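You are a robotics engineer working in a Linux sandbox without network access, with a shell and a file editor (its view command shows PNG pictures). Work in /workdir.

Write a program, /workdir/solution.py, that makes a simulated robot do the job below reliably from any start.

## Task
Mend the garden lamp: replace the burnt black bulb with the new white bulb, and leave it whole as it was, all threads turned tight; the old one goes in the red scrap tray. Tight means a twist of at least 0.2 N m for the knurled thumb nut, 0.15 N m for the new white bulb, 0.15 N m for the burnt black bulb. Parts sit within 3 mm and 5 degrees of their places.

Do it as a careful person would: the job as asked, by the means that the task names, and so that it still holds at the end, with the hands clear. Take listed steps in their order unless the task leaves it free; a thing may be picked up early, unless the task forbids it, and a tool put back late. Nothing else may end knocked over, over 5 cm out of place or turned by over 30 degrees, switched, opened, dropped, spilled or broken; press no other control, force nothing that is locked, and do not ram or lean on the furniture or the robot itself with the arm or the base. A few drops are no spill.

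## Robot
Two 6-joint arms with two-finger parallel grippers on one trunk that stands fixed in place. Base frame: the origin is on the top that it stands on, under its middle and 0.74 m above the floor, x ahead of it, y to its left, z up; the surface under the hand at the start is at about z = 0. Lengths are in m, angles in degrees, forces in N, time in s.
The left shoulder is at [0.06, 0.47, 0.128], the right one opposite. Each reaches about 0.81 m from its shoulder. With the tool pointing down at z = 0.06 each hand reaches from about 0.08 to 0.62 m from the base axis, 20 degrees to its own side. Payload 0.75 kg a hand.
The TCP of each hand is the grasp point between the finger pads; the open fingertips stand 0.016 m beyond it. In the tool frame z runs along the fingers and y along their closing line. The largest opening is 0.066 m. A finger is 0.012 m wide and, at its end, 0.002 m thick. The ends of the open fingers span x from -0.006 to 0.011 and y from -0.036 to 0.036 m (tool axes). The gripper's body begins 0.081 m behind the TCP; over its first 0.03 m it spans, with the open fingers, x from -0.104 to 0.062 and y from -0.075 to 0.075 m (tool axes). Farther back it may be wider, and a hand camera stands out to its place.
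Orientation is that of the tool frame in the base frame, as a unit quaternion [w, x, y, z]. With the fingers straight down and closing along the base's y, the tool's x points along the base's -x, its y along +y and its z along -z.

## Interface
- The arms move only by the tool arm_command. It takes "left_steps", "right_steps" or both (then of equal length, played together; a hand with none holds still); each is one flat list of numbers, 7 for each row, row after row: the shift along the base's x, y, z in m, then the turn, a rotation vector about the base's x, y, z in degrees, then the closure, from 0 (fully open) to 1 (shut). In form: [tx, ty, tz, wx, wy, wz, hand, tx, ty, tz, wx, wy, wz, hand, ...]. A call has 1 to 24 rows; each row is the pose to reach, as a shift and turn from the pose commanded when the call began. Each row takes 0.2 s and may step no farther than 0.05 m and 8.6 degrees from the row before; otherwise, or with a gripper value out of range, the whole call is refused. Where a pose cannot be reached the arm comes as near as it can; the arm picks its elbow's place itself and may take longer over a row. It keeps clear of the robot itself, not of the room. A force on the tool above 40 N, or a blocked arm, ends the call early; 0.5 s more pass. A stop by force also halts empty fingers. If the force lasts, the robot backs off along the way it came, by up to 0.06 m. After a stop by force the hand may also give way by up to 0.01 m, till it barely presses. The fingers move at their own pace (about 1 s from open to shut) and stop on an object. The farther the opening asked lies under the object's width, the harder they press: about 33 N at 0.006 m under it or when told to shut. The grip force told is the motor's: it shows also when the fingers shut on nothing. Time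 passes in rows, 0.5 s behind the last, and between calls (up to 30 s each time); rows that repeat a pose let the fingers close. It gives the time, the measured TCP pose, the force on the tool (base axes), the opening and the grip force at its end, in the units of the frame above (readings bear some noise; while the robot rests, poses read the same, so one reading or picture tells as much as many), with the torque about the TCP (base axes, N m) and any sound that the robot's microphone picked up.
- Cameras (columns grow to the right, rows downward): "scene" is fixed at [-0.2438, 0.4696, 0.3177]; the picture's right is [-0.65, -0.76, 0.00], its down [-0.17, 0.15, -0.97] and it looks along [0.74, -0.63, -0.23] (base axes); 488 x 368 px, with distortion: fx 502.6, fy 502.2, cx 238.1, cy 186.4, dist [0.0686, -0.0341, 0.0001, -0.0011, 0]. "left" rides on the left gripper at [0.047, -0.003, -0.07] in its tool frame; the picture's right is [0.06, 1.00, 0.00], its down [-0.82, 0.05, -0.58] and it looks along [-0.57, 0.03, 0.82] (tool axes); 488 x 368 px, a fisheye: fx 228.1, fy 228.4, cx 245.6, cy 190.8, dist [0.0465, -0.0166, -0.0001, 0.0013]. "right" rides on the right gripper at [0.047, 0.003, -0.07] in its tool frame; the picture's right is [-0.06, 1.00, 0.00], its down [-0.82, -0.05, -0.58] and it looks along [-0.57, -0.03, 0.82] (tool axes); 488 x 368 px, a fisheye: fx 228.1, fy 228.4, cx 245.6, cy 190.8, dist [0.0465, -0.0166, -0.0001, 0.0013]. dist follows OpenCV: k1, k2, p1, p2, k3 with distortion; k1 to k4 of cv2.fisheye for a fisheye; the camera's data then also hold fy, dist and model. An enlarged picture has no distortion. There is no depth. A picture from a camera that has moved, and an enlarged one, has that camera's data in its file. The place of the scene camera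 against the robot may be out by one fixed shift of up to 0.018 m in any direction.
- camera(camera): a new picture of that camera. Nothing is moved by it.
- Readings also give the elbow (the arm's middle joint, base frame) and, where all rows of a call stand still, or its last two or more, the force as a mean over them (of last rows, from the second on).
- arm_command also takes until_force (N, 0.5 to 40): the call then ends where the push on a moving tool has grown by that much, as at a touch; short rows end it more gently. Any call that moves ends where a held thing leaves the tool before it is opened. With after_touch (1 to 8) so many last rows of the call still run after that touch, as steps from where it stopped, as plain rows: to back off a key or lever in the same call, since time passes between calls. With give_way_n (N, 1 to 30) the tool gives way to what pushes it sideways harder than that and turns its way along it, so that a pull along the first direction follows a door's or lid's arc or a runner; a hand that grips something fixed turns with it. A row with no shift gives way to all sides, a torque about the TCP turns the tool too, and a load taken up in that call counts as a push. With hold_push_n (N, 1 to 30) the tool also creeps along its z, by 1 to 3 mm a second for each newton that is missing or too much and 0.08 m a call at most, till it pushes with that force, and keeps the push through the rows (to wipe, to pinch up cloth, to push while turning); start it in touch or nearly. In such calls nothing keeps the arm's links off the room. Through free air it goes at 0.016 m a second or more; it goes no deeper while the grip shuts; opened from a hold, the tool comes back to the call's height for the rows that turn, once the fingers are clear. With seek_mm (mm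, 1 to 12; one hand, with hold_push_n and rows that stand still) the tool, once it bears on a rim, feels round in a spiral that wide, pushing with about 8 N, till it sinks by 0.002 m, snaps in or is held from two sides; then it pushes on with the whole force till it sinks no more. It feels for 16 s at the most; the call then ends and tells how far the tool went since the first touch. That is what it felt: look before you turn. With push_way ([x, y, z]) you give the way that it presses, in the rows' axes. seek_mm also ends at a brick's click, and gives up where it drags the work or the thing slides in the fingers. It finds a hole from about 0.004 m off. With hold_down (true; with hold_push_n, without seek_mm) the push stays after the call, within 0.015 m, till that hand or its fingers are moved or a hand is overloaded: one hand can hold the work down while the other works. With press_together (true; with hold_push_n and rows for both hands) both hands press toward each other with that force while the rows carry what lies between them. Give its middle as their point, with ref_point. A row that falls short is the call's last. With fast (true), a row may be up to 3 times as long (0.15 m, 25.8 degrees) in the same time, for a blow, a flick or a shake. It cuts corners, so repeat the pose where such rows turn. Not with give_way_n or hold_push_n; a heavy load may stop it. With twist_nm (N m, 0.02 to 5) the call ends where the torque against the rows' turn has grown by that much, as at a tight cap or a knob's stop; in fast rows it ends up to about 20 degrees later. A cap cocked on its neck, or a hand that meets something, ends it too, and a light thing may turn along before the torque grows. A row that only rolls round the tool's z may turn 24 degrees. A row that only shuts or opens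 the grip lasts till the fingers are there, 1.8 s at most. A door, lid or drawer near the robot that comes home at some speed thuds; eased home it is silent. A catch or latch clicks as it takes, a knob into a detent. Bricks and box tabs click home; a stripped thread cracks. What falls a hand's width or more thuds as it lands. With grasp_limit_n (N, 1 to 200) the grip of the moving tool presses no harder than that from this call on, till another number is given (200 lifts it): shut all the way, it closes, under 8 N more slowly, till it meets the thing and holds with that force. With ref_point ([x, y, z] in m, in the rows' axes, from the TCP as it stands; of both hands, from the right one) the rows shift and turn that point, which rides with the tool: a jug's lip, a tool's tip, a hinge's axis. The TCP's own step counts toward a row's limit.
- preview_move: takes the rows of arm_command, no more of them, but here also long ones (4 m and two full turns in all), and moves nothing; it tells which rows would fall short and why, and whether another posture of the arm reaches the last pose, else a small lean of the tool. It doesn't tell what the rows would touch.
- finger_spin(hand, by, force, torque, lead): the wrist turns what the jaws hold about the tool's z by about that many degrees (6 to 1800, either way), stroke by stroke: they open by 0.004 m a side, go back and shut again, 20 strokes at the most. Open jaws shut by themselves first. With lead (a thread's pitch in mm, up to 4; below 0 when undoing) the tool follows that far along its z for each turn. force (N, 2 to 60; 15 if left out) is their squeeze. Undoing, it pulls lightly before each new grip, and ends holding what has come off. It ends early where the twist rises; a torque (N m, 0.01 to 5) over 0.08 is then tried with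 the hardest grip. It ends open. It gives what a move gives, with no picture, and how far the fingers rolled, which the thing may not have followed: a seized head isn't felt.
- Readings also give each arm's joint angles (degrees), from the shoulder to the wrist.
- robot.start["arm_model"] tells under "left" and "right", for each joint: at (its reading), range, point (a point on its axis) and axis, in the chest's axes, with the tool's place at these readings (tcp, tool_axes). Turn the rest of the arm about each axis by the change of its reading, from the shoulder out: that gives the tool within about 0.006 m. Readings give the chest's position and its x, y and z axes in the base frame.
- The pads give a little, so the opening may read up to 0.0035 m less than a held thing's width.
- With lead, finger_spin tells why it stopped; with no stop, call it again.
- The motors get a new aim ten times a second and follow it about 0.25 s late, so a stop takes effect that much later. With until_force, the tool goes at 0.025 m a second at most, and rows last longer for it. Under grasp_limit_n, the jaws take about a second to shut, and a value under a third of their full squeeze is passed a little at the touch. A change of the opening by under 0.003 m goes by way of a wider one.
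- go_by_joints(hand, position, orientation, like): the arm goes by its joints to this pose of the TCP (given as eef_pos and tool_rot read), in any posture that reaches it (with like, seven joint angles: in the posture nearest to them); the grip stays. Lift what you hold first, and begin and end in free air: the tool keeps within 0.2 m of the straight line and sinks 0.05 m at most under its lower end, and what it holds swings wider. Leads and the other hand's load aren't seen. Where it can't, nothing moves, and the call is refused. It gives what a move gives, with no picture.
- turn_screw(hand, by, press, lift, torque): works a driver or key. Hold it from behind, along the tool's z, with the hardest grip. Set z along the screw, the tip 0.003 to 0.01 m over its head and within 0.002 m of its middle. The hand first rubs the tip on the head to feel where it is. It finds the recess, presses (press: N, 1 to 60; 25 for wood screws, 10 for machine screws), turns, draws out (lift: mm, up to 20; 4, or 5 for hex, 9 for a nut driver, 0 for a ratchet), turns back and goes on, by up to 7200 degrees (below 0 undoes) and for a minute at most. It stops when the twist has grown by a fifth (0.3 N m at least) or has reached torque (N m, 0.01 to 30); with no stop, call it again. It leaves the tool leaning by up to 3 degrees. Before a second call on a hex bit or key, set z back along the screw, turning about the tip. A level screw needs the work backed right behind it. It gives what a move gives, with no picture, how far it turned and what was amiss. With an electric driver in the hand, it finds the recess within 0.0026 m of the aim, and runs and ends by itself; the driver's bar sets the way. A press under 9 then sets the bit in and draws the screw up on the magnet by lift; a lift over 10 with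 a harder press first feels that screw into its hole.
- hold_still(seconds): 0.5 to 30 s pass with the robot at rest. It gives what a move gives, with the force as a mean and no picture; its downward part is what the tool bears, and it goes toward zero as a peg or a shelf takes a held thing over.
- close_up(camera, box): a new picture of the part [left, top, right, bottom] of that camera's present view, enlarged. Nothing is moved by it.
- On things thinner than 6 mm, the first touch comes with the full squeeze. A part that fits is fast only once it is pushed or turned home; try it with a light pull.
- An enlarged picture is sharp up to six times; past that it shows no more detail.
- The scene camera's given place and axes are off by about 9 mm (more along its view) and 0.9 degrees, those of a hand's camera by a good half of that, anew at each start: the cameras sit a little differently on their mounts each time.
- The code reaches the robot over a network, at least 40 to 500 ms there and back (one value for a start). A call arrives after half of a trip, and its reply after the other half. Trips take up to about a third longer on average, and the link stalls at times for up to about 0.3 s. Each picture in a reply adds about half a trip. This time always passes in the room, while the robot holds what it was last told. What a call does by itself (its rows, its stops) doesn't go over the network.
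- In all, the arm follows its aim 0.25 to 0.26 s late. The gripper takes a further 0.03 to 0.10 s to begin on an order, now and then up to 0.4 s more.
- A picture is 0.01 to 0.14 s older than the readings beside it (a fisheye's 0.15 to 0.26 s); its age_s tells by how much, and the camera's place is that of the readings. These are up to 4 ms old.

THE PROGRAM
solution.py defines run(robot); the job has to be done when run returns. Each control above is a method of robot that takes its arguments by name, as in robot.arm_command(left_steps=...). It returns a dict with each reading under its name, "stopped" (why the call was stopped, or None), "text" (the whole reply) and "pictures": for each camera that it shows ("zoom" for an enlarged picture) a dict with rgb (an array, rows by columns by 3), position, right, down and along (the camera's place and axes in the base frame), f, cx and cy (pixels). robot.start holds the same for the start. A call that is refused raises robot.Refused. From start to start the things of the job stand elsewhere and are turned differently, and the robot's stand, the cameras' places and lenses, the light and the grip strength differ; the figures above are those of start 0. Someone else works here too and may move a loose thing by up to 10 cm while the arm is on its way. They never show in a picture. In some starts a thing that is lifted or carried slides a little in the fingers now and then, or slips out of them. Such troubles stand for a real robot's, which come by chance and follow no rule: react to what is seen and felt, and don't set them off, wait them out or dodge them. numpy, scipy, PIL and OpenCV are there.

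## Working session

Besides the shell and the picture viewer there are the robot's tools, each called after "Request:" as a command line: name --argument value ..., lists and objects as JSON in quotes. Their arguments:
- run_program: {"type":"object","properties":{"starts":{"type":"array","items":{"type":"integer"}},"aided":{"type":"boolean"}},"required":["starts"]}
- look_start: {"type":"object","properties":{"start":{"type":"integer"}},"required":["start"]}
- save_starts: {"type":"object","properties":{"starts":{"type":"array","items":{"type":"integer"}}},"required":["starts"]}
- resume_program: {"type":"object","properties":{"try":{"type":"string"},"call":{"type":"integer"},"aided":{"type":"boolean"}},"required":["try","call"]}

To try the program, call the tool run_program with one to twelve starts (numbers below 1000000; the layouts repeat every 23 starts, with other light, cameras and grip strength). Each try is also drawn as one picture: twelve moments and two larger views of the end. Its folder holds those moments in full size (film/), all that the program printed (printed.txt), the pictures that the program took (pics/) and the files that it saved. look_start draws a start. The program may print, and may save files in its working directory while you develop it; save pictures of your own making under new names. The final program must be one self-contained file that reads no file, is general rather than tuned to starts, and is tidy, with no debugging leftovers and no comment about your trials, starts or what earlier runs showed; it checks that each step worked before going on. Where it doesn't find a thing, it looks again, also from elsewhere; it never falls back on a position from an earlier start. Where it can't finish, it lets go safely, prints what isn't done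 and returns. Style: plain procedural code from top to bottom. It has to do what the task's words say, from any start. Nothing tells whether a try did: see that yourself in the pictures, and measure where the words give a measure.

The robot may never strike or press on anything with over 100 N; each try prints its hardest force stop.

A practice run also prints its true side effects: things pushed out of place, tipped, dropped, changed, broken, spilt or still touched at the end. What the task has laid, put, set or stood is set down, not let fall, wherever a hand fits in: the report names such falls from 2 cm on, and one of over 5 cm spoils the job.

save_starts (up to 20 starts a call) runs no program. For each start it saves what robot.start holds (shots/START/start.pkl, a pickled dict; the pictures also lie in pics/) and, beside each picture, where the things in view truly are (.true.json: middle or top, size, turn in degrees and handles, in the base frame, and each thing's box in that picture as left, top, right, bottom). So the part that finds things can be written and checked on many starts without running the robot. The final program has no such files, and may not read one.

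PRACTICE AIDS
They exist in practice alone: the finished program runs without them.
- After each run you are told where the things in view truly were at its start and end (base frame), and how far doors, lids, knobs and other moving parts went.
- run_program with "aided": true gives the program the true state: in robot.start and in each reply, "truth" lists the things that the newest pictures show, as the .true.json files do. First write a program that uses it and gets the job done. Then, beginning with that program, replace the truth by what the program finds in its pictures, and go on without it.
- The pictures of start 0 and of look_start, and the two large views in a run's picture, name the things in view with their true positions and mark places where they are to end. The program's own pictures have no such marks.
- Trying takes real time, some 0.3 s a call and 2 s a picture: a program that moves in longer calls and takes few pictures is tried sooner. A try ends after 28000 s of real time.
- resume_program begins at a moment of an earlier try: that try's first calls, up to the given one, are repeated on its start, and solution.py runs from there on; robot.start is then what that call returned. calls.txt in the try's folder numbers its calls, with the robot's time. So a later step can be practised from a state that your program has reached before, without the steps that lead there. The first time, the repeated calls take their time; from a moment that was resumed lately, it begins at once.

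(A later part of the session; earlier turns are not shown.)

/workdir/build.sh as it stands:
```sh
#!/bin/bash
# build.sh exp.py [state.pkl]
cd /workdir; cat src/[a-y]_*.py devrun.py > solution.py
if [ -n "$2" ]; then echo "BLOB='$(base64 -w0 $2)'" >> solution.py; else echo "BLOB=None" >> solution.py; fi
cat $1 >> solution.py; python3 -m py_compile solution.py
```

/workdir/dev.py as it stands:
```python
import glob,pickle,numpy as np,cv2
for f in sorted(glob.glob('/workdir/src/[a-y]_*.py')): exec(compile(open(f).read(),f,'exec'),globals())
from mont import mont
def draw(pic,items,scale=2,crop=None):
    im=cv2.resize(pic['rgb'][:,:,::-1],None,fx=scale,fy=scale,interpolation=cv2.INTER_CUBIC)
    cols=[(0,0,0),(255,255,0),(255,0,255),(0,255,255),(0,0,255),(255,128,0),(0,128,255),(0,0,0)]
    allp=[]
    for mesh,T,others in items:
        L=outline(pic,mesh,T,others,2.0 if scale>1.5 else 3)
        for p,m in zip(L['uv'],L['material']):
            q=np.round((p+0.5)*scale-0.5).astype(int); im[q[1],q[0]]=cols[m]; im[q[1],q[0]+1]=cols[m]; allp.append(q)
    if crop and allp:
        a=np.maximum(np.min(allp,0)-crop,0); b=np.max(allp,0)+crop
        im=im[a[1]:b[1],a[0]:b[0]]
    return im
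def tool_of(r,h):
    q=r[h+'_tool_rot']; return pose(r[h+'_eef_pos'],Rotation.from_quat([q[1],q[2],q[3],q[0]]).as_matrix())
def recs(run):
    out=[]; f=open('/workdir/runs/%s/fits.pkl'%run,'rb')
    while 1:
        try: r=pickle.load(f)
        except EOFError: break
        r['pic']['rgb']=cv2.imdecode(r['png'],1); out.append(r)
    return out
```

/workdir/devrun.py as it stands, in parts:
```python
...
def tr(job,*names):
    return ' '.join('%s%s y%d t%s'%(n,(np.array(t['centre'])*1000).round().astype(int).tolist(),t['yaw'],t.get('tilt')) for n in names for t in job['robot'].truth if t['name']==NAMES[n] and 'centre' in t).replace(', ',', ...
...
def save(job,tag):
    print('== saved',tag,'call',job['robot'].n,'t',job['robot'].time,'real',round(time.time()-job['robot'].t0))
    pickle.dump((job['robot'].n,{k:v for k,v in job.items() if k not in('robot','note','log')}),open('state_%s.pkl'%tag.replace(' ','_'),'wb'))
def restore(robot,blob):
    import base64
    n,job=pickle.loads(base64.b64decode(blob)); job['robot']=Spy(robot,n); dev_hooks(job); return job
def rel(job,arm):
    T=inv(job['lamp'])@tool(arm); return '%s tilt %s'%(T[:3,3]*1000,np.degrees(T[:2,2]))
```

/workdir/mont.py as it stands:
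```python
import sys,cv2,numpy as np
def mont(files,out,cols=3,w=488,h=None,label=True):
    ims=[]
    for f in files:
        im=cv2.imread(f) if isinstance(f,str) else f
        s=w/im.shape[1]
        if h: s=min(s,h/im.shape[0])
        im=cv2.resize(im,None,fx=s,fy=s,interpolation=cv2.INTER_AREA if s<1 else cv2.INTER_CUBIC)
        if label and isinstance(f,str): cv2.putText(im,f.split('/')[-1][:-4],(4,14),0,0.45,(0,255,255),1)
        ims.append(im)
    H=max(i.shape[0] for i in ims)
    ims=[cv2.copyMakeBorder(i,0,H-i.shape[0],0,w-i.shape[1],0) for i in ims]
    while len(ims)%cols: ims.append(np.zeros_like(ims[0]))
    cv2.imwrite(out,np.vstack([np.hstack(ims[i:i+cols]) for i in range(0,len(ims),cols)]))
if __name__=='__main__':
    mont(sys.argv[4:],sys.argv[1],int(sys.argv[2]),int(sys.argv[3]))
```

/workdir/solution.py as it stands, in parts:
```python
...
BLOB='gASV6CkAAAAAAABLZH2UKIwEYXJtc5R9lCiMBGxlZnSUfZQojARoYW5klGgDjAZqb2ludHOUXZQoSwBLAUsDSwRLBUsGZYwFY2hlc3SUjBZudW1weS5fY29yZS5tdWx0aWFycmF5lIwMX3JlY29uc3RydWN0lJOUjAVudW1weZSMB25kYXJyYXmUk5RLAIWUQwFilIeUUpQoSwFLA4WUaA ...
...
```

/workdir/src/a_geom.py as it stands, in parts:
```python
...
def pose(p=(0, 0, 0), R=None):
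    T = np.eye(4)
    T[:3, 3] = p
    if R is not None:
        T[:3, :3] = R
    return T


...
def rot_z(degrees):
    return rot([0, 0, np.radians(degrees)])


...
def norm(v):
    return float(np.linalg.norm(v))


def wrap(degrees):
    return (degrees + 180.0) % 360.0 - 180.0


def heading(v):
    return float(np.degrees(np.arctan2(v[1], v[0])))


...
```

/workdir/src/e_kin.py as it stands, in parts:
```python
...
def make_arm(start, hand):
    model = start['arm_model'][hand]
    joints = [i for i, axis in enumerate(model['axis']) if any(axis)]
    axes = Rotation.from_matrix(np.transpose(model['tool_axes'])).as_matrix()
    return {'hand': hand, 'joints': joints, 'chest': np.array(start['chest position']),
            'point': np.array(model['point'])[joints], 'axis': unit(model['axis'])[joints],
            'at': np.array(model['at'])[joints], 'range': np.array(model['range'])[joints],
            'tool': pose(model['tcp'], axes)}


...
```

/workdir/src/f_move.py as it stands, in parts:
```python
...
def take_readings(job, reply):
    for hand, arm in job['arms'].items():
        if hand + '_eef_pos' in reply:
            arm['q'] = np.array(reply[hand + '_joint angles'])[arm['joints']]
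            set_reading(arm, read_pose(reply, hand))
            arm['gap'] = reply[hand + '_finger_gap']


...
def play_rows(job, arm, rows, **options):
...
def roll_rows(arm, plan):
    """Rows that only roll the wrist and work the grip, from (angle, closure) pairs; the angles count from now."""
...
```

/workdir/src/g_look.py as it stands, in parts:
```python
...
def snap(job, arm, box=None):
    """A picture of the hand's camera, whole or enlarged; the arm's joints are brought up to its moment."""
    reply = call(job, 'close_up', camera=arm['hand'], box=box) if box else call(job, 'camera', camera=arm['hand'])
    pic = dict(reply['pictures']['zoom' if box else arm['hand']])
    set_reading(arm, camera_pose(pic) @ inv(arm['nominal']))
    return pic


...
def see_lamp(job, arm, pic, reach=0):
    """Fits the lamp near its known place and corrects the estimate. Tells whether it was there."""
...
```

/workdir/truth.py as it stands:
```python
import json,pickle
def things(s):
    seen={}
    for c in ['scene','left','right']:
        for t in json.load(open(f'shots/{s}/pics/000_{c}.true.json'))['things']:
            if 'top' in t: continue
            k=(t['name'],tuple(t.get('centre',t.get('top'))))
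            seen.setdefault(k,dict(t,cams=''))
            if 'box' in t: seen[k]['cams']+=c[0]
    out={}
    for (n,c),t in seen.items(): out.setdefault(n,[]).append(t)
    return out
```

Request:
resume_program --try "012_start0" --call 100

```text
start 0: the program ran to its end; ended at 351 s after 92 calls; force stops 0; side effects: gl nut is still touched; picture: runs/015_start0/film.png
truly, at the start (base frame, m): cast lamp body middle [0.371, -0.11, 0.024], turned -123.0 degrees; lamp glass middle [0.365, -0.108, 0.064], turned -123.0 degrees; wire lamp guard middle [0.365, -0.108, 0.078], turned -123.0 degrees; new white bulb middle [0.157, 0.06, 0.038], turned -25.0 degrees; knurled thumb nut middle [0.401, -0.052, 0.04], turned -123.0 degrees; knurled thumb nut middle [0.329, -0.163, 0.04], turned -123.0 degrees; burnt black bulb middle [0.365, -0.108, 0.059], turned -123.0 degrees; red scrap tray top [0.32, -0.32, 0.004], turned -90.0 degrees; bulb block middle [0.33, 0.195, 0.014], turned -90.0 degrees; leaflet middle [0.583, 0.012, 0.133], turned -92.0 degrees; red scrap tray middle [0.32, -0.32, 0.015], turned -90.0 degrees; blue cartridge fuse middle [0.38, 0.372, 0.03], turned -90.0 degrees
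truly, at the end (base frame, m): cast lamp body middle [0.371, -0.11, 0.024], turned -123.0 degrees; lamp glass middle [0.365, -0.108, 0.064], turned -123.0 degrees; wire lamp guard middle [0.365, -0.107, 0.078], turned -123.0 degrees; new white bulb middle [0.157, 0.06, 0.038], turned -25.0 degrees; knurled thumb nut middle [0.401, -0.052, 0.04], turned -123.0 degrees; knurled thumb nut middle [0.324, -0.166, 0.101], turned -64.0 degrees; burnt black bulb middle [0.365, -0.108, 0.059], turned -123.0 degrees; red scrap tray top [0.32, -0.32, 0.004], turned -90.0 degrees; red scrap tray middle [0.32, -0.32, 0.015], turned -90.0 degrees; blue cartridge fuse middle [0.38, 0.372, 0.03], turned -90.0 degrees; green cartridge fuse middle [0.38, 0.413, 0.03], turned -90.0 degrees; bulb block middle [0.33, 0.195, 0.014], turned -90.0 degrees; porcelain screw cap middle [0.293, 0.443, 0.019], turned -90.0 degrees; fuse rack middle [0.38, 0.454, 0.015], turned -90.0 degrees; porcelain screw cap middle [0.225, 0.477, 0.019], turned -90.0 degrees; porcelain screw cap middle [0.293, 0.511, 0.019], turned -90.0 degrees
0 0.08 0.06 0.01 -0.03 0.06 0.22 0.01 0.00 -0.01 0.01 -0.01 -0.10 -0.01 -0.08 -0.10 0.01 -0.05 0.01 0.00 | rms [0.07 0.04 0.07 0.04 0.06 0.09] lag [ 0.11 -0.32 -0.76  0.04  0.24 -0.14]
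1 0.4 0.06 0.51 0.27 0.33 0.81 0.32 0.03 0.02 -0.01 -0.01 -0.65 -0.11 -0.73 -0.09 0.01 -0.05 0.05 0.16 | rms [0.05 0.35 0.08 0.06 0.16 0.13] lag [-0.07 -0.42 -0.45  0.19  0.   -0.33]
2 0.22 0.09 0.03 0.40 0.19 -0.07 0.28 -0.13 0.13 -0.08 -0.01 -0.45 -0.23 -0.05 -0.40 -0.03 0.25 0.05 0.27 | rms [0.03 0.08 0.22 0.05 0.13 0.07] lag [-0.11 -0.64 -0.23  0.21 -0.09 -0.46]
3 0.12 -0.00 0.31 -0.00 -0.00 0.27 -0.00 0.00 0.00 0.05 -0.05 0.05 -0.43 -0.00 0.00 -0.00 0.00 -0.00 0.00 | rms [0.02 0.04 0.07 0.14 0.07 0.08] lag [ 0.01 -0.69 -0.3   0.26 -0.09  0.13]
4 0.15 -0.01 -0.02 -0.04 0.54 -0.02 0.48 0.02 -0.26 0.02 -0.09 -0.06 -0.27 -0.27 0.00 -0.15 0.01 -0.02 -0.10 | rms [0.02 0.02 0.05 0.07 0.21 0.09] lag [-0.03 -0.69 -0.47  0.04  0.46 -0.11]
```

```bash
cd /workdir
cat > exp.py <<'E'
def run(robot):
    job=restore(robot,BLOB); robot=job['robot']; A=job['arms']['right']; take_readings(job,robot.start)
    job['seated'].remove('nut a'); job['parts']['nut a']=('lamp',pose((0.066,0,0.0387)))
    op=1-0.032/0.066; cl=1-0.024/0.066
    play_rows(job,A,roll_rows(A,[(-23,op),(-46,op)]),grasp_limit_n=200)
    for k in range(13):
        t0=time.time()
        r=play_rows(job,A,roll_rows(A,[(23.4,cl),(46.8,cl),(46.8,cl),(23.4,op),(0,op),(0,op)]*3+[(23.4,cl),(46.8,cl),(46.8,cl)])); t1=time.time()
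        print(r['time'],round(t1-t0,1),'lag',np.round(A['command']-A['q'],2)[5],A['gap'],r['right_grasp_force'],r['right_force'],r['right_torque'])
        play_rows(job,A,roll_rows(A,[(-23.4,op),(-46.8,op)]))
        see_lamp(job,A,snap(job,A)); print('   ',rel(job,A),tr(job,'body','nut'))
        save(job,'k%d'%k)
        if r['stopped']: break
E
./build.sh exp.py runs/011_start0/state_k19.pkl
```

```text
(no output)
```

Request:
resume_program --try "011_start0" --call 89 --aided true

```text
start 0: the program ran to its end; ended at 328 s after 40 calls; force stops 0; side effects: none; picture: runs/016_start0/film.png
truly, at the start (base frame, m): cast lamp body middle [0.371, -0.11, 0.024], turned -123.0 degrees; lamp glass middle [0.365, -0.108, 0.064], turned -123.0 degrees; wire lamp guard middle [0.365, -0.108, 0.078], turned -123.0 degrees; new white bulb middle [0.157, 0.06, 0.038], turned -25.0 degrees; knurled thumb nut middle [0.401, -0.052, 0.04], turned -123.0 degrees; knurled thumb nut middle [0.329, -0.163, 0.04], turned -123.0 degrees; burnt black bulb middle [0.365, -0.108, 0.059], turned -123.0 degrees; red scrap tray top [0.32, -0.32, 0.004], turned -90.0 degrees; bulb block middle [0.33, 0.195, 0.014], turned -90.0 degrees; leaflet middle [0.583, 0.012, 0.133], turned -92.0 degrees; red scrap tray middle [0.32, -0.32, 0.015], turned -90.0 degrees; blue cartridge fuse middle [0.38, 0.372, 0.03], turned -90.0 degrees
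truly, at the end (base frame, m): cast lamp body middle [0.37, -0.11, 0.024], turned -123.0 degrees; lamp glass middle [0.365, -0.108, 0.064], turned -123.0 degrees; wire lamp guard middle [0.365, -0.108, 0.078], turned -123.0 degrees; new white bulb middle [0.157, 0.06, 0.038], turned -25.0 degrees; knurled thumb nut middle [0.401, -0.052, 0.04], turned -123.0 degrees; knurled thumb nut middle [0.328, -0.163, 0.04], turned -110.0 degrees; burnt black bulb middle [0.364, -0.107, 0.059], turned -123.0 degrees; red scrap tray middle [0.32, -0.32, 0.015], turned -90.0 degrees; blue cartridge fuse middle [0.38, 0.372, 0.03], turned -90.0 degrees; green cartridge fuse middle [0.38, 0.413, 0.03], turned -90.0 degrees; bulb block middle [0.33, 0.195, 0.014], turned -90.0 degrees; porcelain screw cap middle [0.293, 0.443, 0.019], turned -90.0 degrees; grey cartridge fuse middle [0.38, 0.454, 0.03], turned -90.0 degrees; fuse rack middle [0.38, 0.454, 0.015], turned -90.0 degrees; porcelain screw cap middle [0.225, 0.477, 0.019], turned -90.0 degrees; yellow cartridge fuse middle [0.38, 0.495, 0.03], turned -90.0 degrees
40] y-123 t0 nut[329,-163,46] y-30 t0
== saved k1 call 96 t 259.4 real 22
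264.6 6.7 lag 0.41 0.0256 9.5 [2.6, 2.9, 2.0] [-0.21, 0.13, 0.03]
    [64.4  0.7 53.3] tilt [-0.4  0.6] body[371,-110,24] y-123 t0 nut[401,-52,40] y-123 t0 nut[329,-163,45] y153 t0
== saved k2 call 99 t 265.6 real 32
270.8 8.1 lag 0.62 0.0253 8.6 [-3.2, -2.6, -0.1] [0.14, -0.07, 0.09]
    [65.   0.5 52.6] tilt [-0.2  0.5] body[371,-110,24] y-123 t0 nut[401,-52,40] y-123 t0 nut[329,-163,45] y-20 t0
== saved k3 call 102 t 271.9 real 43
277.1 6.9 lag 0.49 0.025 5.4 [-0.8, -1.6, -0.2] [-0.04, -0.01, 0.06]
    [64.2  0.6 53.2] tilt [-0.3  0.5] body[371,-110,24] y-123 t0 nut[401,-52,40] y-123 t0 nut[329,-163,44] y167 t0
== saved k4 call 105 t 278.1 real 54
283.3 6.8 lag 0.42 0.025 5.6 [-3.4, -5.5, -0.7] [0.23, -0.19, 0.06]
    [64.   0.7 53.1] tilt [-0.3  0.5] body[371,-110,24] y-123 t0 nut[401,-52,40] y-123 t0 nut[329,-163,44] y-12 t0
== saved k5 call 108 t 284.4 real 64
289.6 7.0 lag 0.25 0.0253 9.1 [0.3, 0.1, -0.3] [-0.01, 0.08, 0.04]
    [64.3  0.5 52.8] tilt [-0.1  0.5] body[371,-110,24] y-123 t0 nut[401,-52,40] y-123 t0 nut[329,-163,43] y174 t0
== saved k6 call 111 t 290.6 real 74
295.8 8.4 lag 0.11 0.0256 8.9 [0.1, -0.2, -0.8] [0.17, 0.01, 0.02]
    [64.1  0.8 52.9] tilt [-0.2  0.5] body[371,-110,24] y-123 t0 nut[401,-52,40] y-123 t0 nut[329,-163,43] y2 t0
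== saved k7 call 114 t 296.9 real 87
302.1 13.2 lag 0.55 0.0256 9.6 [-0.3, -0.4, 0.5] [-0.06, 0.0, 0.08]
    [64.   0.3 52.6] tilt [-0.2  0.6] body[371,-110,24] y-123 t0 nut[401,-52,40] y-123 t0 nut[329,-163,42] y-178 t0
== saved k8 call 117 t 303.1 real 104
308.3 11.5 lag 0.3 0.0256 8.7 [0.6, -0.3, 0.7] [0.02, 0.18, 0.03]
    [63.8  0.8 52.5] tilt [-0.3  0.6] body[371,-110,24] y-123 t0 nut[401,-52,40] y-123 t0 nut[329,-163,42] y5 t0
== saved k9 call 120 t 309.4 real 119
314.6 11.9 lag 0.15 0.0256 8.7 [-0.5, -1.9, -0.1] [-0.17, 0.03, 0.08]
    [64.4  0.6 52.5] tilt [-0.1  0.6] body[371,-110,24] y-123 t0 nut[401,-52,40] y-123 t0 nut[328,-163,41] y-177 t0
== saved k10 call 123 t 315.7 real 135
320.9 10.7 lag 0.68 0.0256 8.3 [-4.7, -4.1, -0.6] [0.08, -0.24, 0.12]
    [63.9  0.7 52.7] tilt [-0.2  0.5] body[370,-110,24] y-123 t0 nut[401,-52,40] y-123 t0 nut[328,-163,41] y6 t0
== saved k11 call 126 t 321.9 real 150
327.1 7.8 lag 0.41 0.0255 9.2 [-1.5, -1.0, -0.4] [-0.08, 0.19, -0.01]
    [64.5  0.5 52.7] tilt [-0.   0.6] body[370,-110,24] y-123 t0 nut[401,-52,40] y-123 t0 nut[328,-163,40] y-110 t0
== saved k12 call 129 t 328.1 real 161
```

```bash
cd /workdir; grep -v saved runs/016_start0/printed.txt | cut -c1-170 | head -14
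```

```text
252.1 6.8 lag 0.25 0.0256 9.7 [0.5, -0.5, 0.3] [0.04, -0.06, 0.04]
    [63.3  0.9 53.7] tilt [-0.6  0.6] body[371,-110,24] y-123 t0 nut[401,-52,40] y-123 t0 nut[329,-163,46] y123 t0
258.4 7.9 lag 0.26 0.0256 8.8 [2.6, 2.6, 0.7] [-0.13, 0.23, -0.03]
    [64.8  0.6 53.5] tilt [-0.1  0.6] body[371,-110,24] y-123 t0 nut[401,-52,40] y-123 t0 nut[329,-163,46] y-30 t0
264.6 6.7 lag 0.41 0.0256 9.5 [2.6, 2.9, 2.0] [-0.21, 0.13, 0.03]
    [64.4  0.7 53.3] tilt [-0.4  0.6] body[371,-110,24] y-123 t0 nut[401,-52,40] y-123 t0 nut[329,-163,45] y153 t0
270.8 8.1 lag 0.62 0.0253 8.6 [-3.2, -2.6, -0.1] [0.14, -0.07, 0.09]
    [65.   0.5 52.6] tilt [-0.2  0.5] body[371,-110,24] y-123 t0 nut[401,-52,40] y-123 t0 nut[329,-163,45] y-20 t0
277.1 6.9 lag 0.49 0.025 5.4 [-0.8, -1.6, -0.2] [-0.04, -0.01, 0.06]
    [64.2  0.6 53.2] tilt [-0.3  0.5] body[371,-110,24] y-123 t0 nut[401,-52,40] y-123 t0 nut[329,-163,44] y167 t0
283.3 6.8 lag 0.42 0.025 5.6 [-3.4, -5.5, -0.7] [0.23, -0.19, 0.06]
    [64.   0.7 53.1] tilt [-0.3  0.5] body[371,-110,24] y-123 t0 nut[401,-52,40] y-123 t0 nut[329,-163,44] y-12 t0
289.6 7.0 lag 0.25 0.0253 9.1 [0.3, 0.1, -0.3] [-0.01, 0.08, 0.04]
    [64.3  0.5 52.8] tilt [-0.1  0.5] body[371,-110,24] y-123 t0 nut[401,-52,40] y-123 t0 nut[329,-163,43] y174 t0
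```

```bash
cd /workdir
cat > exp.py <<'E'
def run(robot):
    job=restore(robot,BLOB); robot=job['robot']; A=job['arms']['right']; take_readings(job,robot.start)
    op=1-0.032/0.066
    r=play_rows(job,A,roll_rows(A,[(0,1),(0,1)])); print(r['right_grasp_force'],A['gap'],r['right_torque'])
    for k in range(16):
        r=play_rows(job,A,roll_rows(A,[(3,1)]))
        snap(job,A)
        print('%.1f lag %.2f'%(A['q'][5],(A['command']-A['q'])[5]),r['right_torque'][2],r['right_force'],tr(job,'body'),tr(job,'nut')[26:])
        if r['stopped']: break
E
./build.sh exp.py runs/016_start0/state_k12.pkl
```

```text
(no output)
```

Request:
resume_program --try "016_start0" --call 129 --aided true

```text
start 0: the program ran to its end; ended at 346 s after 33 calls; force stops 0; side effects: gl nut is still touched; picture: runs/017_start0/film.png
truly, at the start (base frame, m): cast lamp body middle [0.371, -0.11, 0.024], turned -123.0 degrees; lamp glass middle [0.365, -0.108, 0.064], turned -123.0 degrees; wire lamp guard middle [0.365, -0.108, 0.078], turned -123.0 degrees; new white bulb middle [0.157, 0.06, 0.038], turned -25.0 degrees; knurled thumb nut middle [0.401, -0.052, 0.04], turned -123.0 degrees; knurled thumb nut middle [0.329, -0.163, 0.04], turned -123.0 degrees; burnt black bulb middle [0.365, -0.108, 0.059], turned -123.0 degrees; red scrap tray top [0.32, -0.32, 0.004], turned -90.0 degrees; bulb block middle [0.33, 0.195, 0.014], turned -90.0 degrees; leaflet middle [0.583, 0.012, 0.133], turned -92.0 degrees; red scrap tray middle [0.32, -0.32, 0.015], turned -90.0 degrees; blue cartridge fuse middle [0.38, 0.372, 0.03], turned -90.0 degrees
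truly, at the end (base frame, m): cast lamp body middle [0.37, -0.11, 0.024], turned -123.0 degrees; lamp glass middle [0.365, -0.108, 0.064], turned -123.0 degrees; wire lamp guard middle [0.365, -0.108, 0.078], turned -123.0 degrees; new white bulb middle [0.157, 0.06, 0.038], turned -25.0 degrees; knurled thumb nut middle [0.401, -0.052, 0.04], turned -123.0 degrees; knurled thumb nut middle [0.328, -0.163, 0.04], turned -155.0 degrees; burnt black bulb middle [0.364, -0.107, 0.059], turned -123.0 degrees; red scrap tray top [0.32, -0.32, 0.004], turned -90.0 degrees; red scrap tray middle [0.32, -0.32, 0.015], turned -90.0 degrees; blue cartridge fuse middle [0.38, 0.372, 0.03], turned -90.0 degrees; green cartridge fuse middle [0.38, 0.413, 0.03], turned -90.0 degrees; bulb block middle [0.33, 0.195, 0.014], turned -90.0 degrees; porcelain screw cap middle [0.293, 0.443, 0.019], turned -90.0 degrees; fuse rack middle [0.38, 0.454, 0.015], turned -90.0 degrees; porcelain screw cap middle [0.225, 0.477, 0.019], turned -90.0 degrees; porcelain screw cap middle [0.293, 0.511, 0.019], turned -90.0 degrees
32.8 0.0248 [-0.18, 0.32, 0.0]
-22.4 lag 1.19 0.15 [-1.6, -0.5, -0.5] body[370,-110,24] y-123 t0 ut[328,-163,40] y-112 t0
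-19.2 lag 0.96 0.21 [-4.0, -5.4, -0.8] body[370,-110,24] y-123 t0 ut[328,-163,40] y-115 t0
-16.4 lag 1.16 0.19 [-0.5, -1.7, 0.5] body[370,-110,24] y-123 t0 ut[328,-163,40] y-118 t0
-13.5 lag 1.24 0.22 [-2.2, -1.8, -0.3] body[370,-110,24] y-123 t0 ut[328,-163,40] y-120 t0
-11.0 lag 1.74 0.32 [-2.9, -2.3, -0.5] body[370,-110,24] y-123 t0 ut[328,-163,40] y-123 t0
-7.6 lag 1.40 0.27 [-4.2, -4.8, -0.4] body[370,-110,24] y-123 t0 ut[328,-163,40] y-126 t0
-4.3 lag 1.07 0.18 [-0.8, -0.1, 0.7] body[370,-110,24] y-123 t0 ut[328,-163,40] y-130 t0
-2.0 lag 1.74 0.27 [-4.2, -3.9, 0.3] body[370,-110,24] y-123 t0 ut[328,-163,40] y-132 t0
1.2 lag 1.53 0.27 [-2.8, -2.7, 1.3] body[370,-110,24] y-123 t0 ut[328,-163,40] y-135 t0
3.9 lag 1.90 0.32 [-0.2, 1.1, 2.1] body[370,-110,24] y-123 t0 ut[328,-163,40] y-138 t0
6.9 lag 1.86 0.33 [0.5, 0.3, 2.9] body[370,-110,24] y-123 t0 ut[328,-163,40] y-141 t0
9.6 lag 2.16 0.31 [-0.2, 0.7, 0.8] body[370,-110,24] y-123 t0 ut[328,-163,40] y-143 t0
12.5 lag 2.25 0.34 [2.4, 3.0, 1.4] body[370,-110,24] y-123 t0 ut[328,-163,40] y-146 t0
15.4 lag 2.34 0.34 [1.8, 2.8, -0.2] body[370,-110,24] y-123 t0 ut[328,-163,40] y-149 t0
18.7 lag 2.05 0.33 [2.5, 3.3, 2.1] body[370,-110,24] y-123 t0 ut[328,-163,40] y-152 t0
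21.5 lag 2.27 0.38 [2.1, 2.4, 1.6] body[370,-110,24] y-123 t0 ut[328,-163,40] y-155 t0
```

```bash
cd /workdir && cat > exp.py <<'E'
def run(robot):
    job=restore(robot,BLOB); robot=job['robot']; A=job['arms']['right']; take_readings(job,robot.start)
    op=1-0.032/0.066
    for s in range(5):
        r=play_rows(job,A,roll_rows(A,[(0,1),(0,1)]))
        for k in range(3):
            r=play_rows(job,A,roll_rows(A,[(5,1),(10,1),(15,1)]))
            snap(job,A)
            print('%.1f lag %.2f'%(A['q'][5],(A['command']-A['q'])[5]),r['right_torque'][2],r['right_force'],tr(job,'body'),tr(job,'nut')[26:])
        play_rows(job,A,roll_rows(A,[(0,op),(-45,op)]))
E
./build.sh exp.py runs/016_start0/state_k12.pkl
```

```text
(no output)
```

Request:
resume_program --try "016_start0" --call 129 --aided true

```text
start 0: the program ran to its end; ended at 364 s after 40 calls; force stops 0; side effects: none; picture: runs/018_start0/film.png
truly, at the start (base frame, m): cast lamp body middle [0.371, -0.11, 0.024], turned -123.0 degrees; lamp glass middle [0.365, -0.108, 0.064], turned -123.0 degrees; wire lamp guard middle [0.365, -0.108, 0.078], turned -123.0 degrees; new white bulb middle [0.157, 0.06, 0.038], turned -25.0 degrees; knurled thumb nut middle [0.401, -0.052, 0.04], turned -123.0 degrees; knurled thumb nut middle [0.329, -0.163, 0.04], turned -123.0 degrees; burnt black bulb middle [0.365, -0.108, 0.059], turned -123.0 degrees; red scrap tray top [0.32, -0.32, 0.004], turned -90.0 degrees; bulb block middle [0.33, 0.195, 0.014], turned -90.0 degrees; leaflet middle [0.583, 0.012, 0.133], turned -92.0 degrees; red scrap tray middle [0.32, -0.32, 0.015], turned -90.0 degrees; blue cartridge fuse middle [0.38, 0.372, 0.03], turned -90.0 degrees
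truly, at the end (base frame, m): cast lamp body middle [0.37, -0.11, 0.024], turned -124.0 degrees; lamp glass middle [0.365, -0.108, 0.064], turned -123.0 degrees; wire lamp guard middle [0.365, -0.108, 0.078], turned -123.0 degrees; new white bulb middle [0.157, 0.06, 0.038], turned -25.0 degrees; knurled thumb nut middle [0.401, -0.052, 0.041], turned -124.0 degrees; knurled thumb nut middle [0.328, -0.162, 0.04], turned 152.0 degrees; burnt black bulb middle [0.364, -0.107, 0.059], turned -124.0 degrees; red scrap tray middle [0.32, -0.32, 0.015], turned -90.0 degrees; blue cartridge fuse middle [0.38, 0.372, 0.03], turned -90.0 degrees; green cartridge fuse middle [0.38, 0.413, 0.03], turned -90.0 degrees; bulb block middle [0.33, 0.195, 0.014], turned -90.0 degrees; porcelain screw cap middle [0.293, 0.443, 0.019], turned -90.0 degrees; grey cartridge fuse middle [0.38, 0.454, 0.03], turned -90.0 degrees; fuse rack middle [0.38, 0.454, 0.015], turned -90.0 degrees; porcelain screw cap middle [0.225, 0.477, 0.019], turned -90.0 degrees; yellow cartridge fuse middle [0.38, 0.495, 0.03], turned -90.0 degrees
-10.4 lag 1.23 0.18 [-1.5, -1.6, 1.1] body[370,-110,24] y-123 t0 ut[328,-163,40] y-124 t0
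4.2 lag 1.55 0.26 [-3.9, -4.6, 0.1] body[370,-110,24] y-123 t0 ut[328,-163,40] y-138 t0
18.9 lag 1.88 0.34 [-0.2, -1.9, 0.5] body[370,-110,24] y-123 t0 ut[328,-163,40] y-153 t0
-11.6 lag 2.38 0.39 [-3.0, -3.7, 0.7] body[370,-110,24] y-123 t0 ut[328,-163,40] y-158 t0
3.4 lag 2.39 0.44 [0.3, -0.7, 0.3] body[370,-110,24] y-123 t0 ut[328,-163,40] y-172 t0
18.1 lag 2.66 0.5 [-4.4, -4.9, -0.7] body[370,-110,24] y-123 t0 ut[328,-163,40] y174 t0
-12.1 lag 2.86 0.47 [-3.8, -5.0, 0.2] body[370,-110,24] y-123 t0 ut[328,-163,40] y174 t0
2.5 lag 3.30 0.46 [0.0, -0.3, 0.8] body[370,-110,24] y-123 t0 ut[328,-163,40] y162 t0
18.3 lag 2.44 0.44 [-0.1, -0.6, -0.5] body[370,-110,24] y-123 t0 ut[328,-163,40] y155 t0
-11.7 lag 2.44 0.43 [0.5, 0.2, 0.7] body[370,-110,24] y-124 t0 ut[328,-163,40] y154 t0
4.2 lag 1.60 0.33 [0.1, -0.9, -0.3] body[370,-110,24] y-124 t0 ut[328,-163,40] y154 t0
18.6 lag 2.15 0.42 [0.0, -0.8, 0.7] body[370,-110,24] y-124 t0 ut[328,-163,40] y154 t0
-11.5 lag 2.30 0.46 [-1.5, -2.8, -4.7] body[370,-110,24] y-124 t0 ut[328,-162,40] y153 t0
4.4 lag 1.38 0.25 [0.0, 0.2, 1.0] body[370,-110,24] y-124 t0 ut[328,-162,40] y153 t0
18.1 lag 2.63 0.48 [-3.5, -4.8, -0.1] body[370,-110,24] y-124 t0 ut[328,-162,40] y152 t0
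```

```bash
cd /workdir
cat > t9.py <<'E'
from dev import *
from truth import things
ims=[]
for s in range(23):
    t=things(s); im=np.full((400,300,3),255,np.uint8)
    def px(p): return (int(p[0]*400+10),int(200-p[1]*400*0.98))
    def box(c,sz,yaw,col):
        R=rot_z(yaw)[:2,:2]; P=[px(np.array(c[:2])+R@(np.array([a,b])*np.array(sz[:2])/2)) for a,b in((1,1),(1,-1),(-1,-1),(-1,1))]
        cv2.polylines(im,[np.array(P)],True,col,1)
    for n,l in t.items():
        for x in l:
            if n in('lamp glass','burnt black bulb','wire lamp guard'): continue
            if n=='new white bulb': cv2.circle(im,px(x['centre']),9,(255,0,0),-1)
            elif n=='knurled thumb nut': cv2.circle(im,px(x['centre']),5,(0,160,255),-1)
            else: box(x['centre'],x['size'],x['yaw'],(0,0,255) if 'tray' in n else (0,0,0))
    for y in(.47,-.47): cv2.circle(im,px((.06,y)),int(.585*400),(0,180,0),1)
    cv2.circle(im,px((0,0)),20,(90,90,90),1)
    cv2.putText(im,str(s),(250,390),0,0.7,(0,0,0),2); ims.append(cv2.copyMakeBorder(im,1,1,1,1,0))
    g=t['lamp glass'][0]; c=np.array(g['centre'][:2]); o=[]
    for sg in(1,-1):
        n=c+sg*0.066*rot_z(g['yaw'])[:2,0]
        o.append(' '.join('%s%.3f/%4d'%(h,norm(n-[.06,y]),wrap(heading(c-n)-heading(n-[.06,y]))) for h,y in(('L',.47),('R',-.47))))
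    b=np.array(t['new white bulb'][0]['centre'][:2])
    print(s,'lamp L%.3f R%.3f'%(norm(c-[.06,.47]),norm(c-[.06,-.47])),'|',o[0],'|',o[1],'| bulb L%.3f R%.3f'%(norm(b-[.06,.47]),norm(b-[.06,-.47])))
mont(ims,'v/a.png',8,240)
st=pickle.load(open('shots/0/start.pkl','rb')); print(st['arm_model']['right']['range'])
E
python3 t9.py
```

```text
0 lamp L0.654 R0.473 | L0.688/ 123 R0.408/   8 | L0.624/ -66 R0.539/-173 | bulb L0.421 R0.539
1 lamp L0.512 R0.489 | L0.561/ 141 R0.423/  -3 | L0.466/ -49 R0.555/ 176 | bulb L0.589 R0.577
2 lamp L0.577 R0.423 | L0.642/ 170 R0.367/  34 | L0.512/ -12 R0.481/-154 | bulb L0.601 R0.517
3 lamp L0.603 R0.422 | L0.605/  94 R0.377/ -50 | L0.609/ -97 R0.472/ 141 | bulb L0.437 R0.579
4 lamp L0.618 R0.449 | L0.684/ 176 R0.413/  60 | L0.552/  -4 R0.491/-132 | bulb L0.569 R0.707
5 lamp L0.535 R0.527 | L0.598/ 162 R0.475/  40 | L0.474/ -22 R0.581/-147 | bulb L0.331 R0.703
6 lamp L0.651 R0.422 | L0.713/ 161 R0.372/  44 | L0.590/ -22 R0.475/-146 | bulb L0.517 R0.728
7 lamp L0.651 R0.474 | L0.708/ 150 R0.423/  41 | L0.596/ -35 R0.529/-148 | bulb L0.485 R0.522
8 lamp L0.626 R0.458 | L0.665/ 128 R0.392/   5 | L0.592/ -61 R0.523/-176 | bulb L0.511 R0.666
9 lamp L0.624 R0.436 | L0.672/ 138 R0.371/  12 | L0.580/ -50 R0.501/-170 | bulb L0.486 R0.476
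10 lamp L0.611 R0.467 | L0.670/ 154 R0.412/  35 | L0.554/ -31 R0.524/-152 | bulb L0.396 R0.627
11 lamp L0.579 R0.521 | L0.645/-176 R0.500/  74 | L0.514/   4 R0.550/-119 | bulb L0.389 R0.628
12 lamp L0.604 R0.468 | L0.629/ 114 R0.404/ -15 | L0.586/ -77 R0.532/ 168 | bulb L0.515 R0.659
13 lamp L0.656 R0.455 | L0.722/ 173 R0.424/  66 | L0.591/  -7 R0.492/-128 | bulb L0.535 R0.447
14 lamp L0.590 R0.443 | L0.656/-174 R0.409/  63 | L0.524/   6 R0.483/-130 | bulb L0.608 R0.565
15 lamp L0.579 R0.413 | L0.645/-176 R0.366/  49 | L0.514/   4 R0.464/-143 | bulb L0.466 R0.637
16 lamp L0.634 R0.486 | L0.624/  84 R0.433/ -39 | L0.650/-106 R0.541/ 149 | bulb L0.417 R0.551
17 lamp L0.539 R0.420 | L0.605/ 174 R0.357/  20 | L0.474/  -6 R0.483/-165 | bulb L0.510 R0.657
18 lamp L0.422 R0.552 | L0.476/ 147 R0.486/  -7 | L0.372/ -43 R0.617/ 173 | bulb L0.614 R0.472
19 lamp L0.560 R0.568 | L0.555/  88 R0.513/ -34 | L0.573/-104 R0.626/ 152 | bulb L0.436 R0.763
20 lamp L0.538 R0.462 | L0.603/-170 R0.424/  57 | L0.473/  12 R0.507/-135 | bulb L0.577 R0.622
21 lamp L0.596 R0.469 | L0.647/ 141 R0.406/  16 | L0.550/ -47 R0.534/-167 | bulb L0.551 R0.676
22 lamp L0.558 R0.511 | L0.594/-125 R0.544/ 123 | L0.528/  66 R0.484/ -70 | bulb L0.531 R0.772
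[[-175.0, 175.0], [-104.0, 70.0], [0.0, 0.0], [2.0, 178.0], [-175.0, 175.0], [-105.0, 126.0], [-175.0, 175.0]]
```

View /workdir/v/a.png

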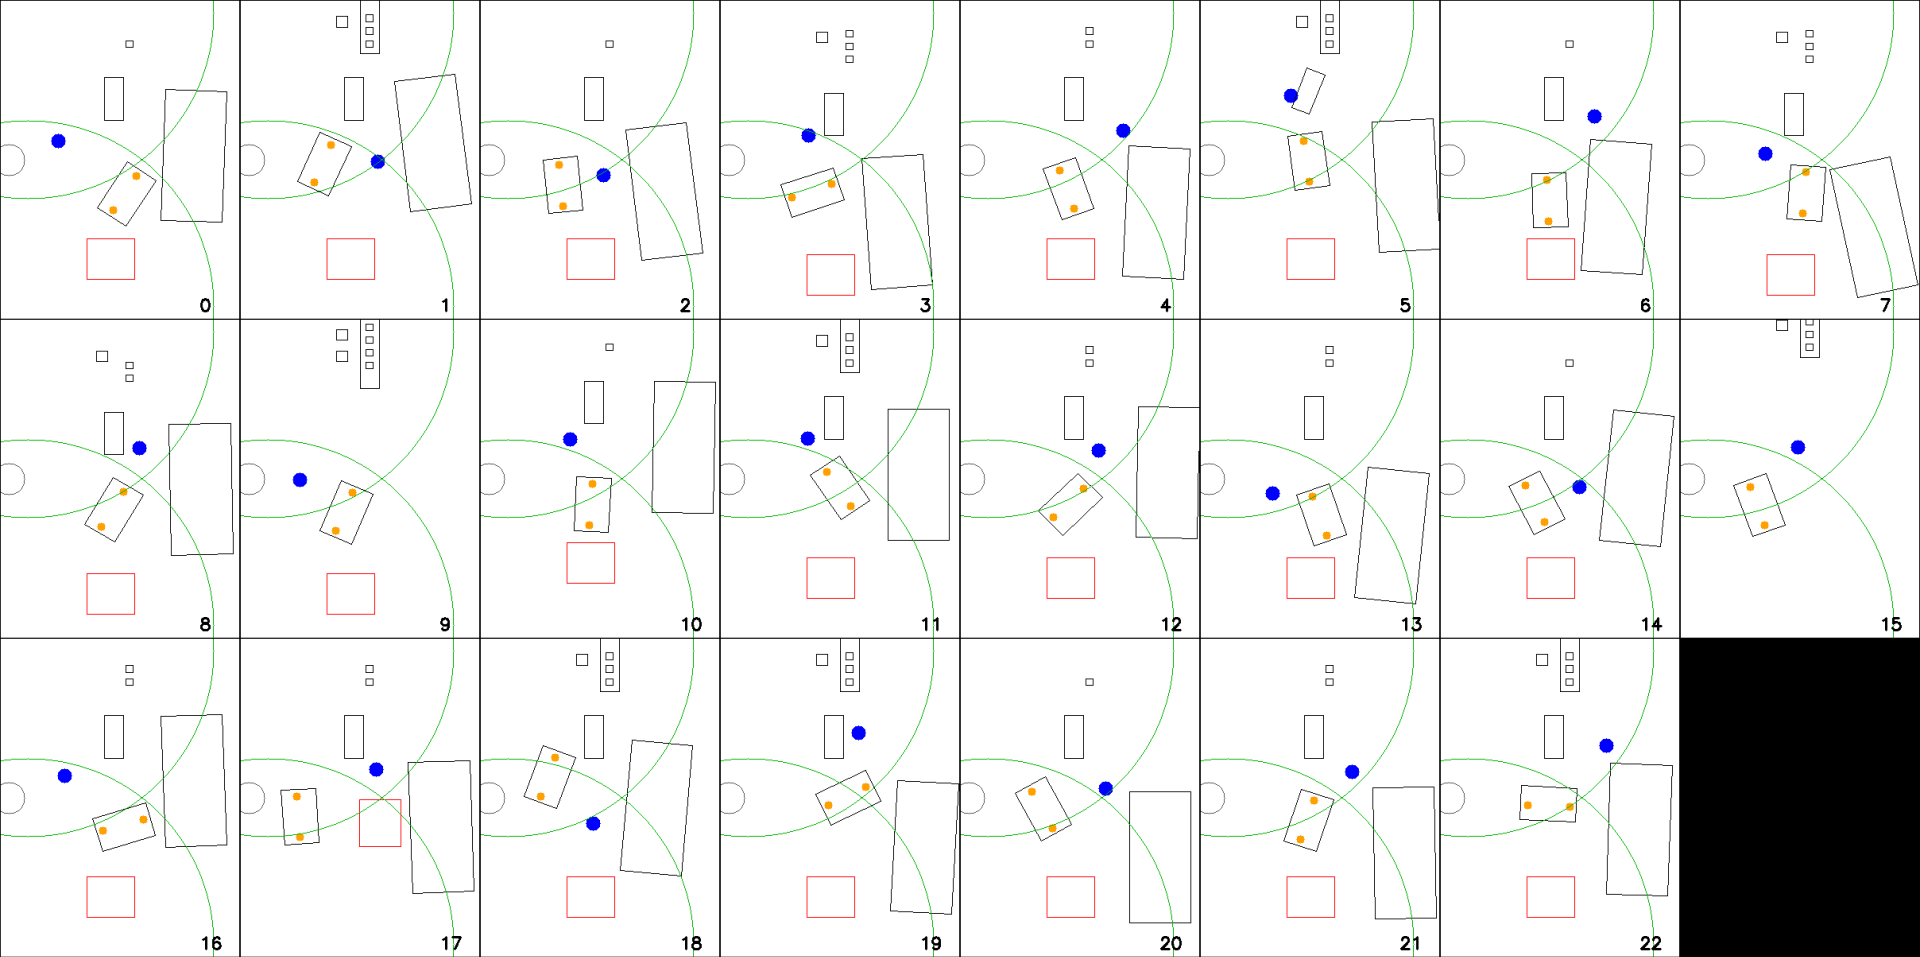

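```bash
cd /workdir && python3 mont.py v/a.png 4 400 shots/6/pics/000_left.png shots/6/pics/000_right.png shots/6/pics/000_scene.png shots/22/pics/000_left.png shots/19/pics/000_left.png shots/17/pics/000_right.png shots/17/pics/000_scene.png shots/5/pics/000_left.png; ls runs/007_start19/pics | grep png | tr '\n' ' '
```

```text
000_left.png 000_right.png 000_scene.png 
```

View /workdir/v/a.png

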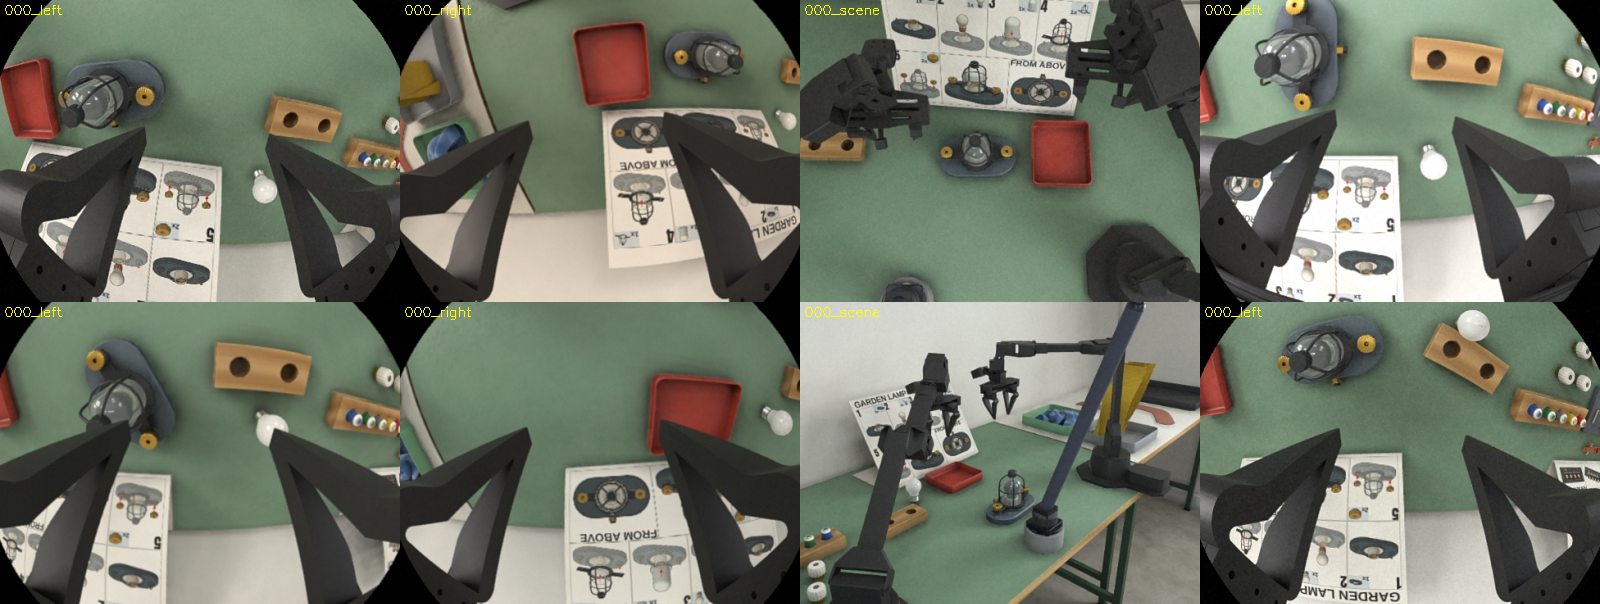

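```bash
cd /workdir
cat > t10.py <<'E'
from dev import *
import json
def colours(pic):
    r, g, b = np.moveaxis(cv2.GaussianBlur(pic['rgb'].astype(np.float32), (0, 0), 1.0) + 1, -1, 0)
    green = (g > 1.12 * r) & (g > 1.08 * b) & (g > 40)
    red, blue, light = [v / np.median(v[green]) for v in (r / g, b / g, g)]
    return red,blue,light,green,[np.median(v[green]) for v in (r / g, b / g, g)]
ims=[]
for s,h in ((6,'left'),(6,'right'),(19,'left'),(3,'left'),(12,'right'),(14,'left'),(21,'left'),(8,'right')):
    p=pickle.load(open(f'shots/{s}/start.pkl','rb'))['pictures'][h]
    red,blue,light,green,m=colours(p)
    mat=(abs(red-1)<0.1)&(abs(blue-1)<0.1)&(light>0.35)
    cast=(blue>1.3)&(blue>1.12*red)&(light>.35)&(light<1.3)
    brass=(red>1.45)&(red<2.2)&(blue<0.75)
    rd=red>2.4
    grey=(red>1.2)&(red<1.6)&(blue>1.1)
    white=grey&(light>1.15); black=(red>1.15)&(red<1.7)&(blue>1.0)&(light<0.7)&~cast
    im=np.full(p['rgb'].shape,128,np.uint8)
    for k,c in((mat,(0,160,0)),(cast,(255,100,0)),(brass,(0,200,255)),(rd,(0,0,255)),(white,(255,255,255)),(black,(0,0,0))): im[k]=c
    ims.append(im)
mont(ims,'v/a.png',4,400)
M=[colours(pickle.load(open(f'shots/{s}/start.pkl','rb'))['pictures'][h])[4] for s in range(26) for h in('left','right')]
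print(np.min(M,0),np.median(M,0),np.max(M,0))
E
python3 t10.py
```

```text
[  0.79865164   0.7633214  105.99669   ] [  0.84268486   0.80755484 126.700005  ] [  0.8857895    0.84493965 155.70291   ]
```

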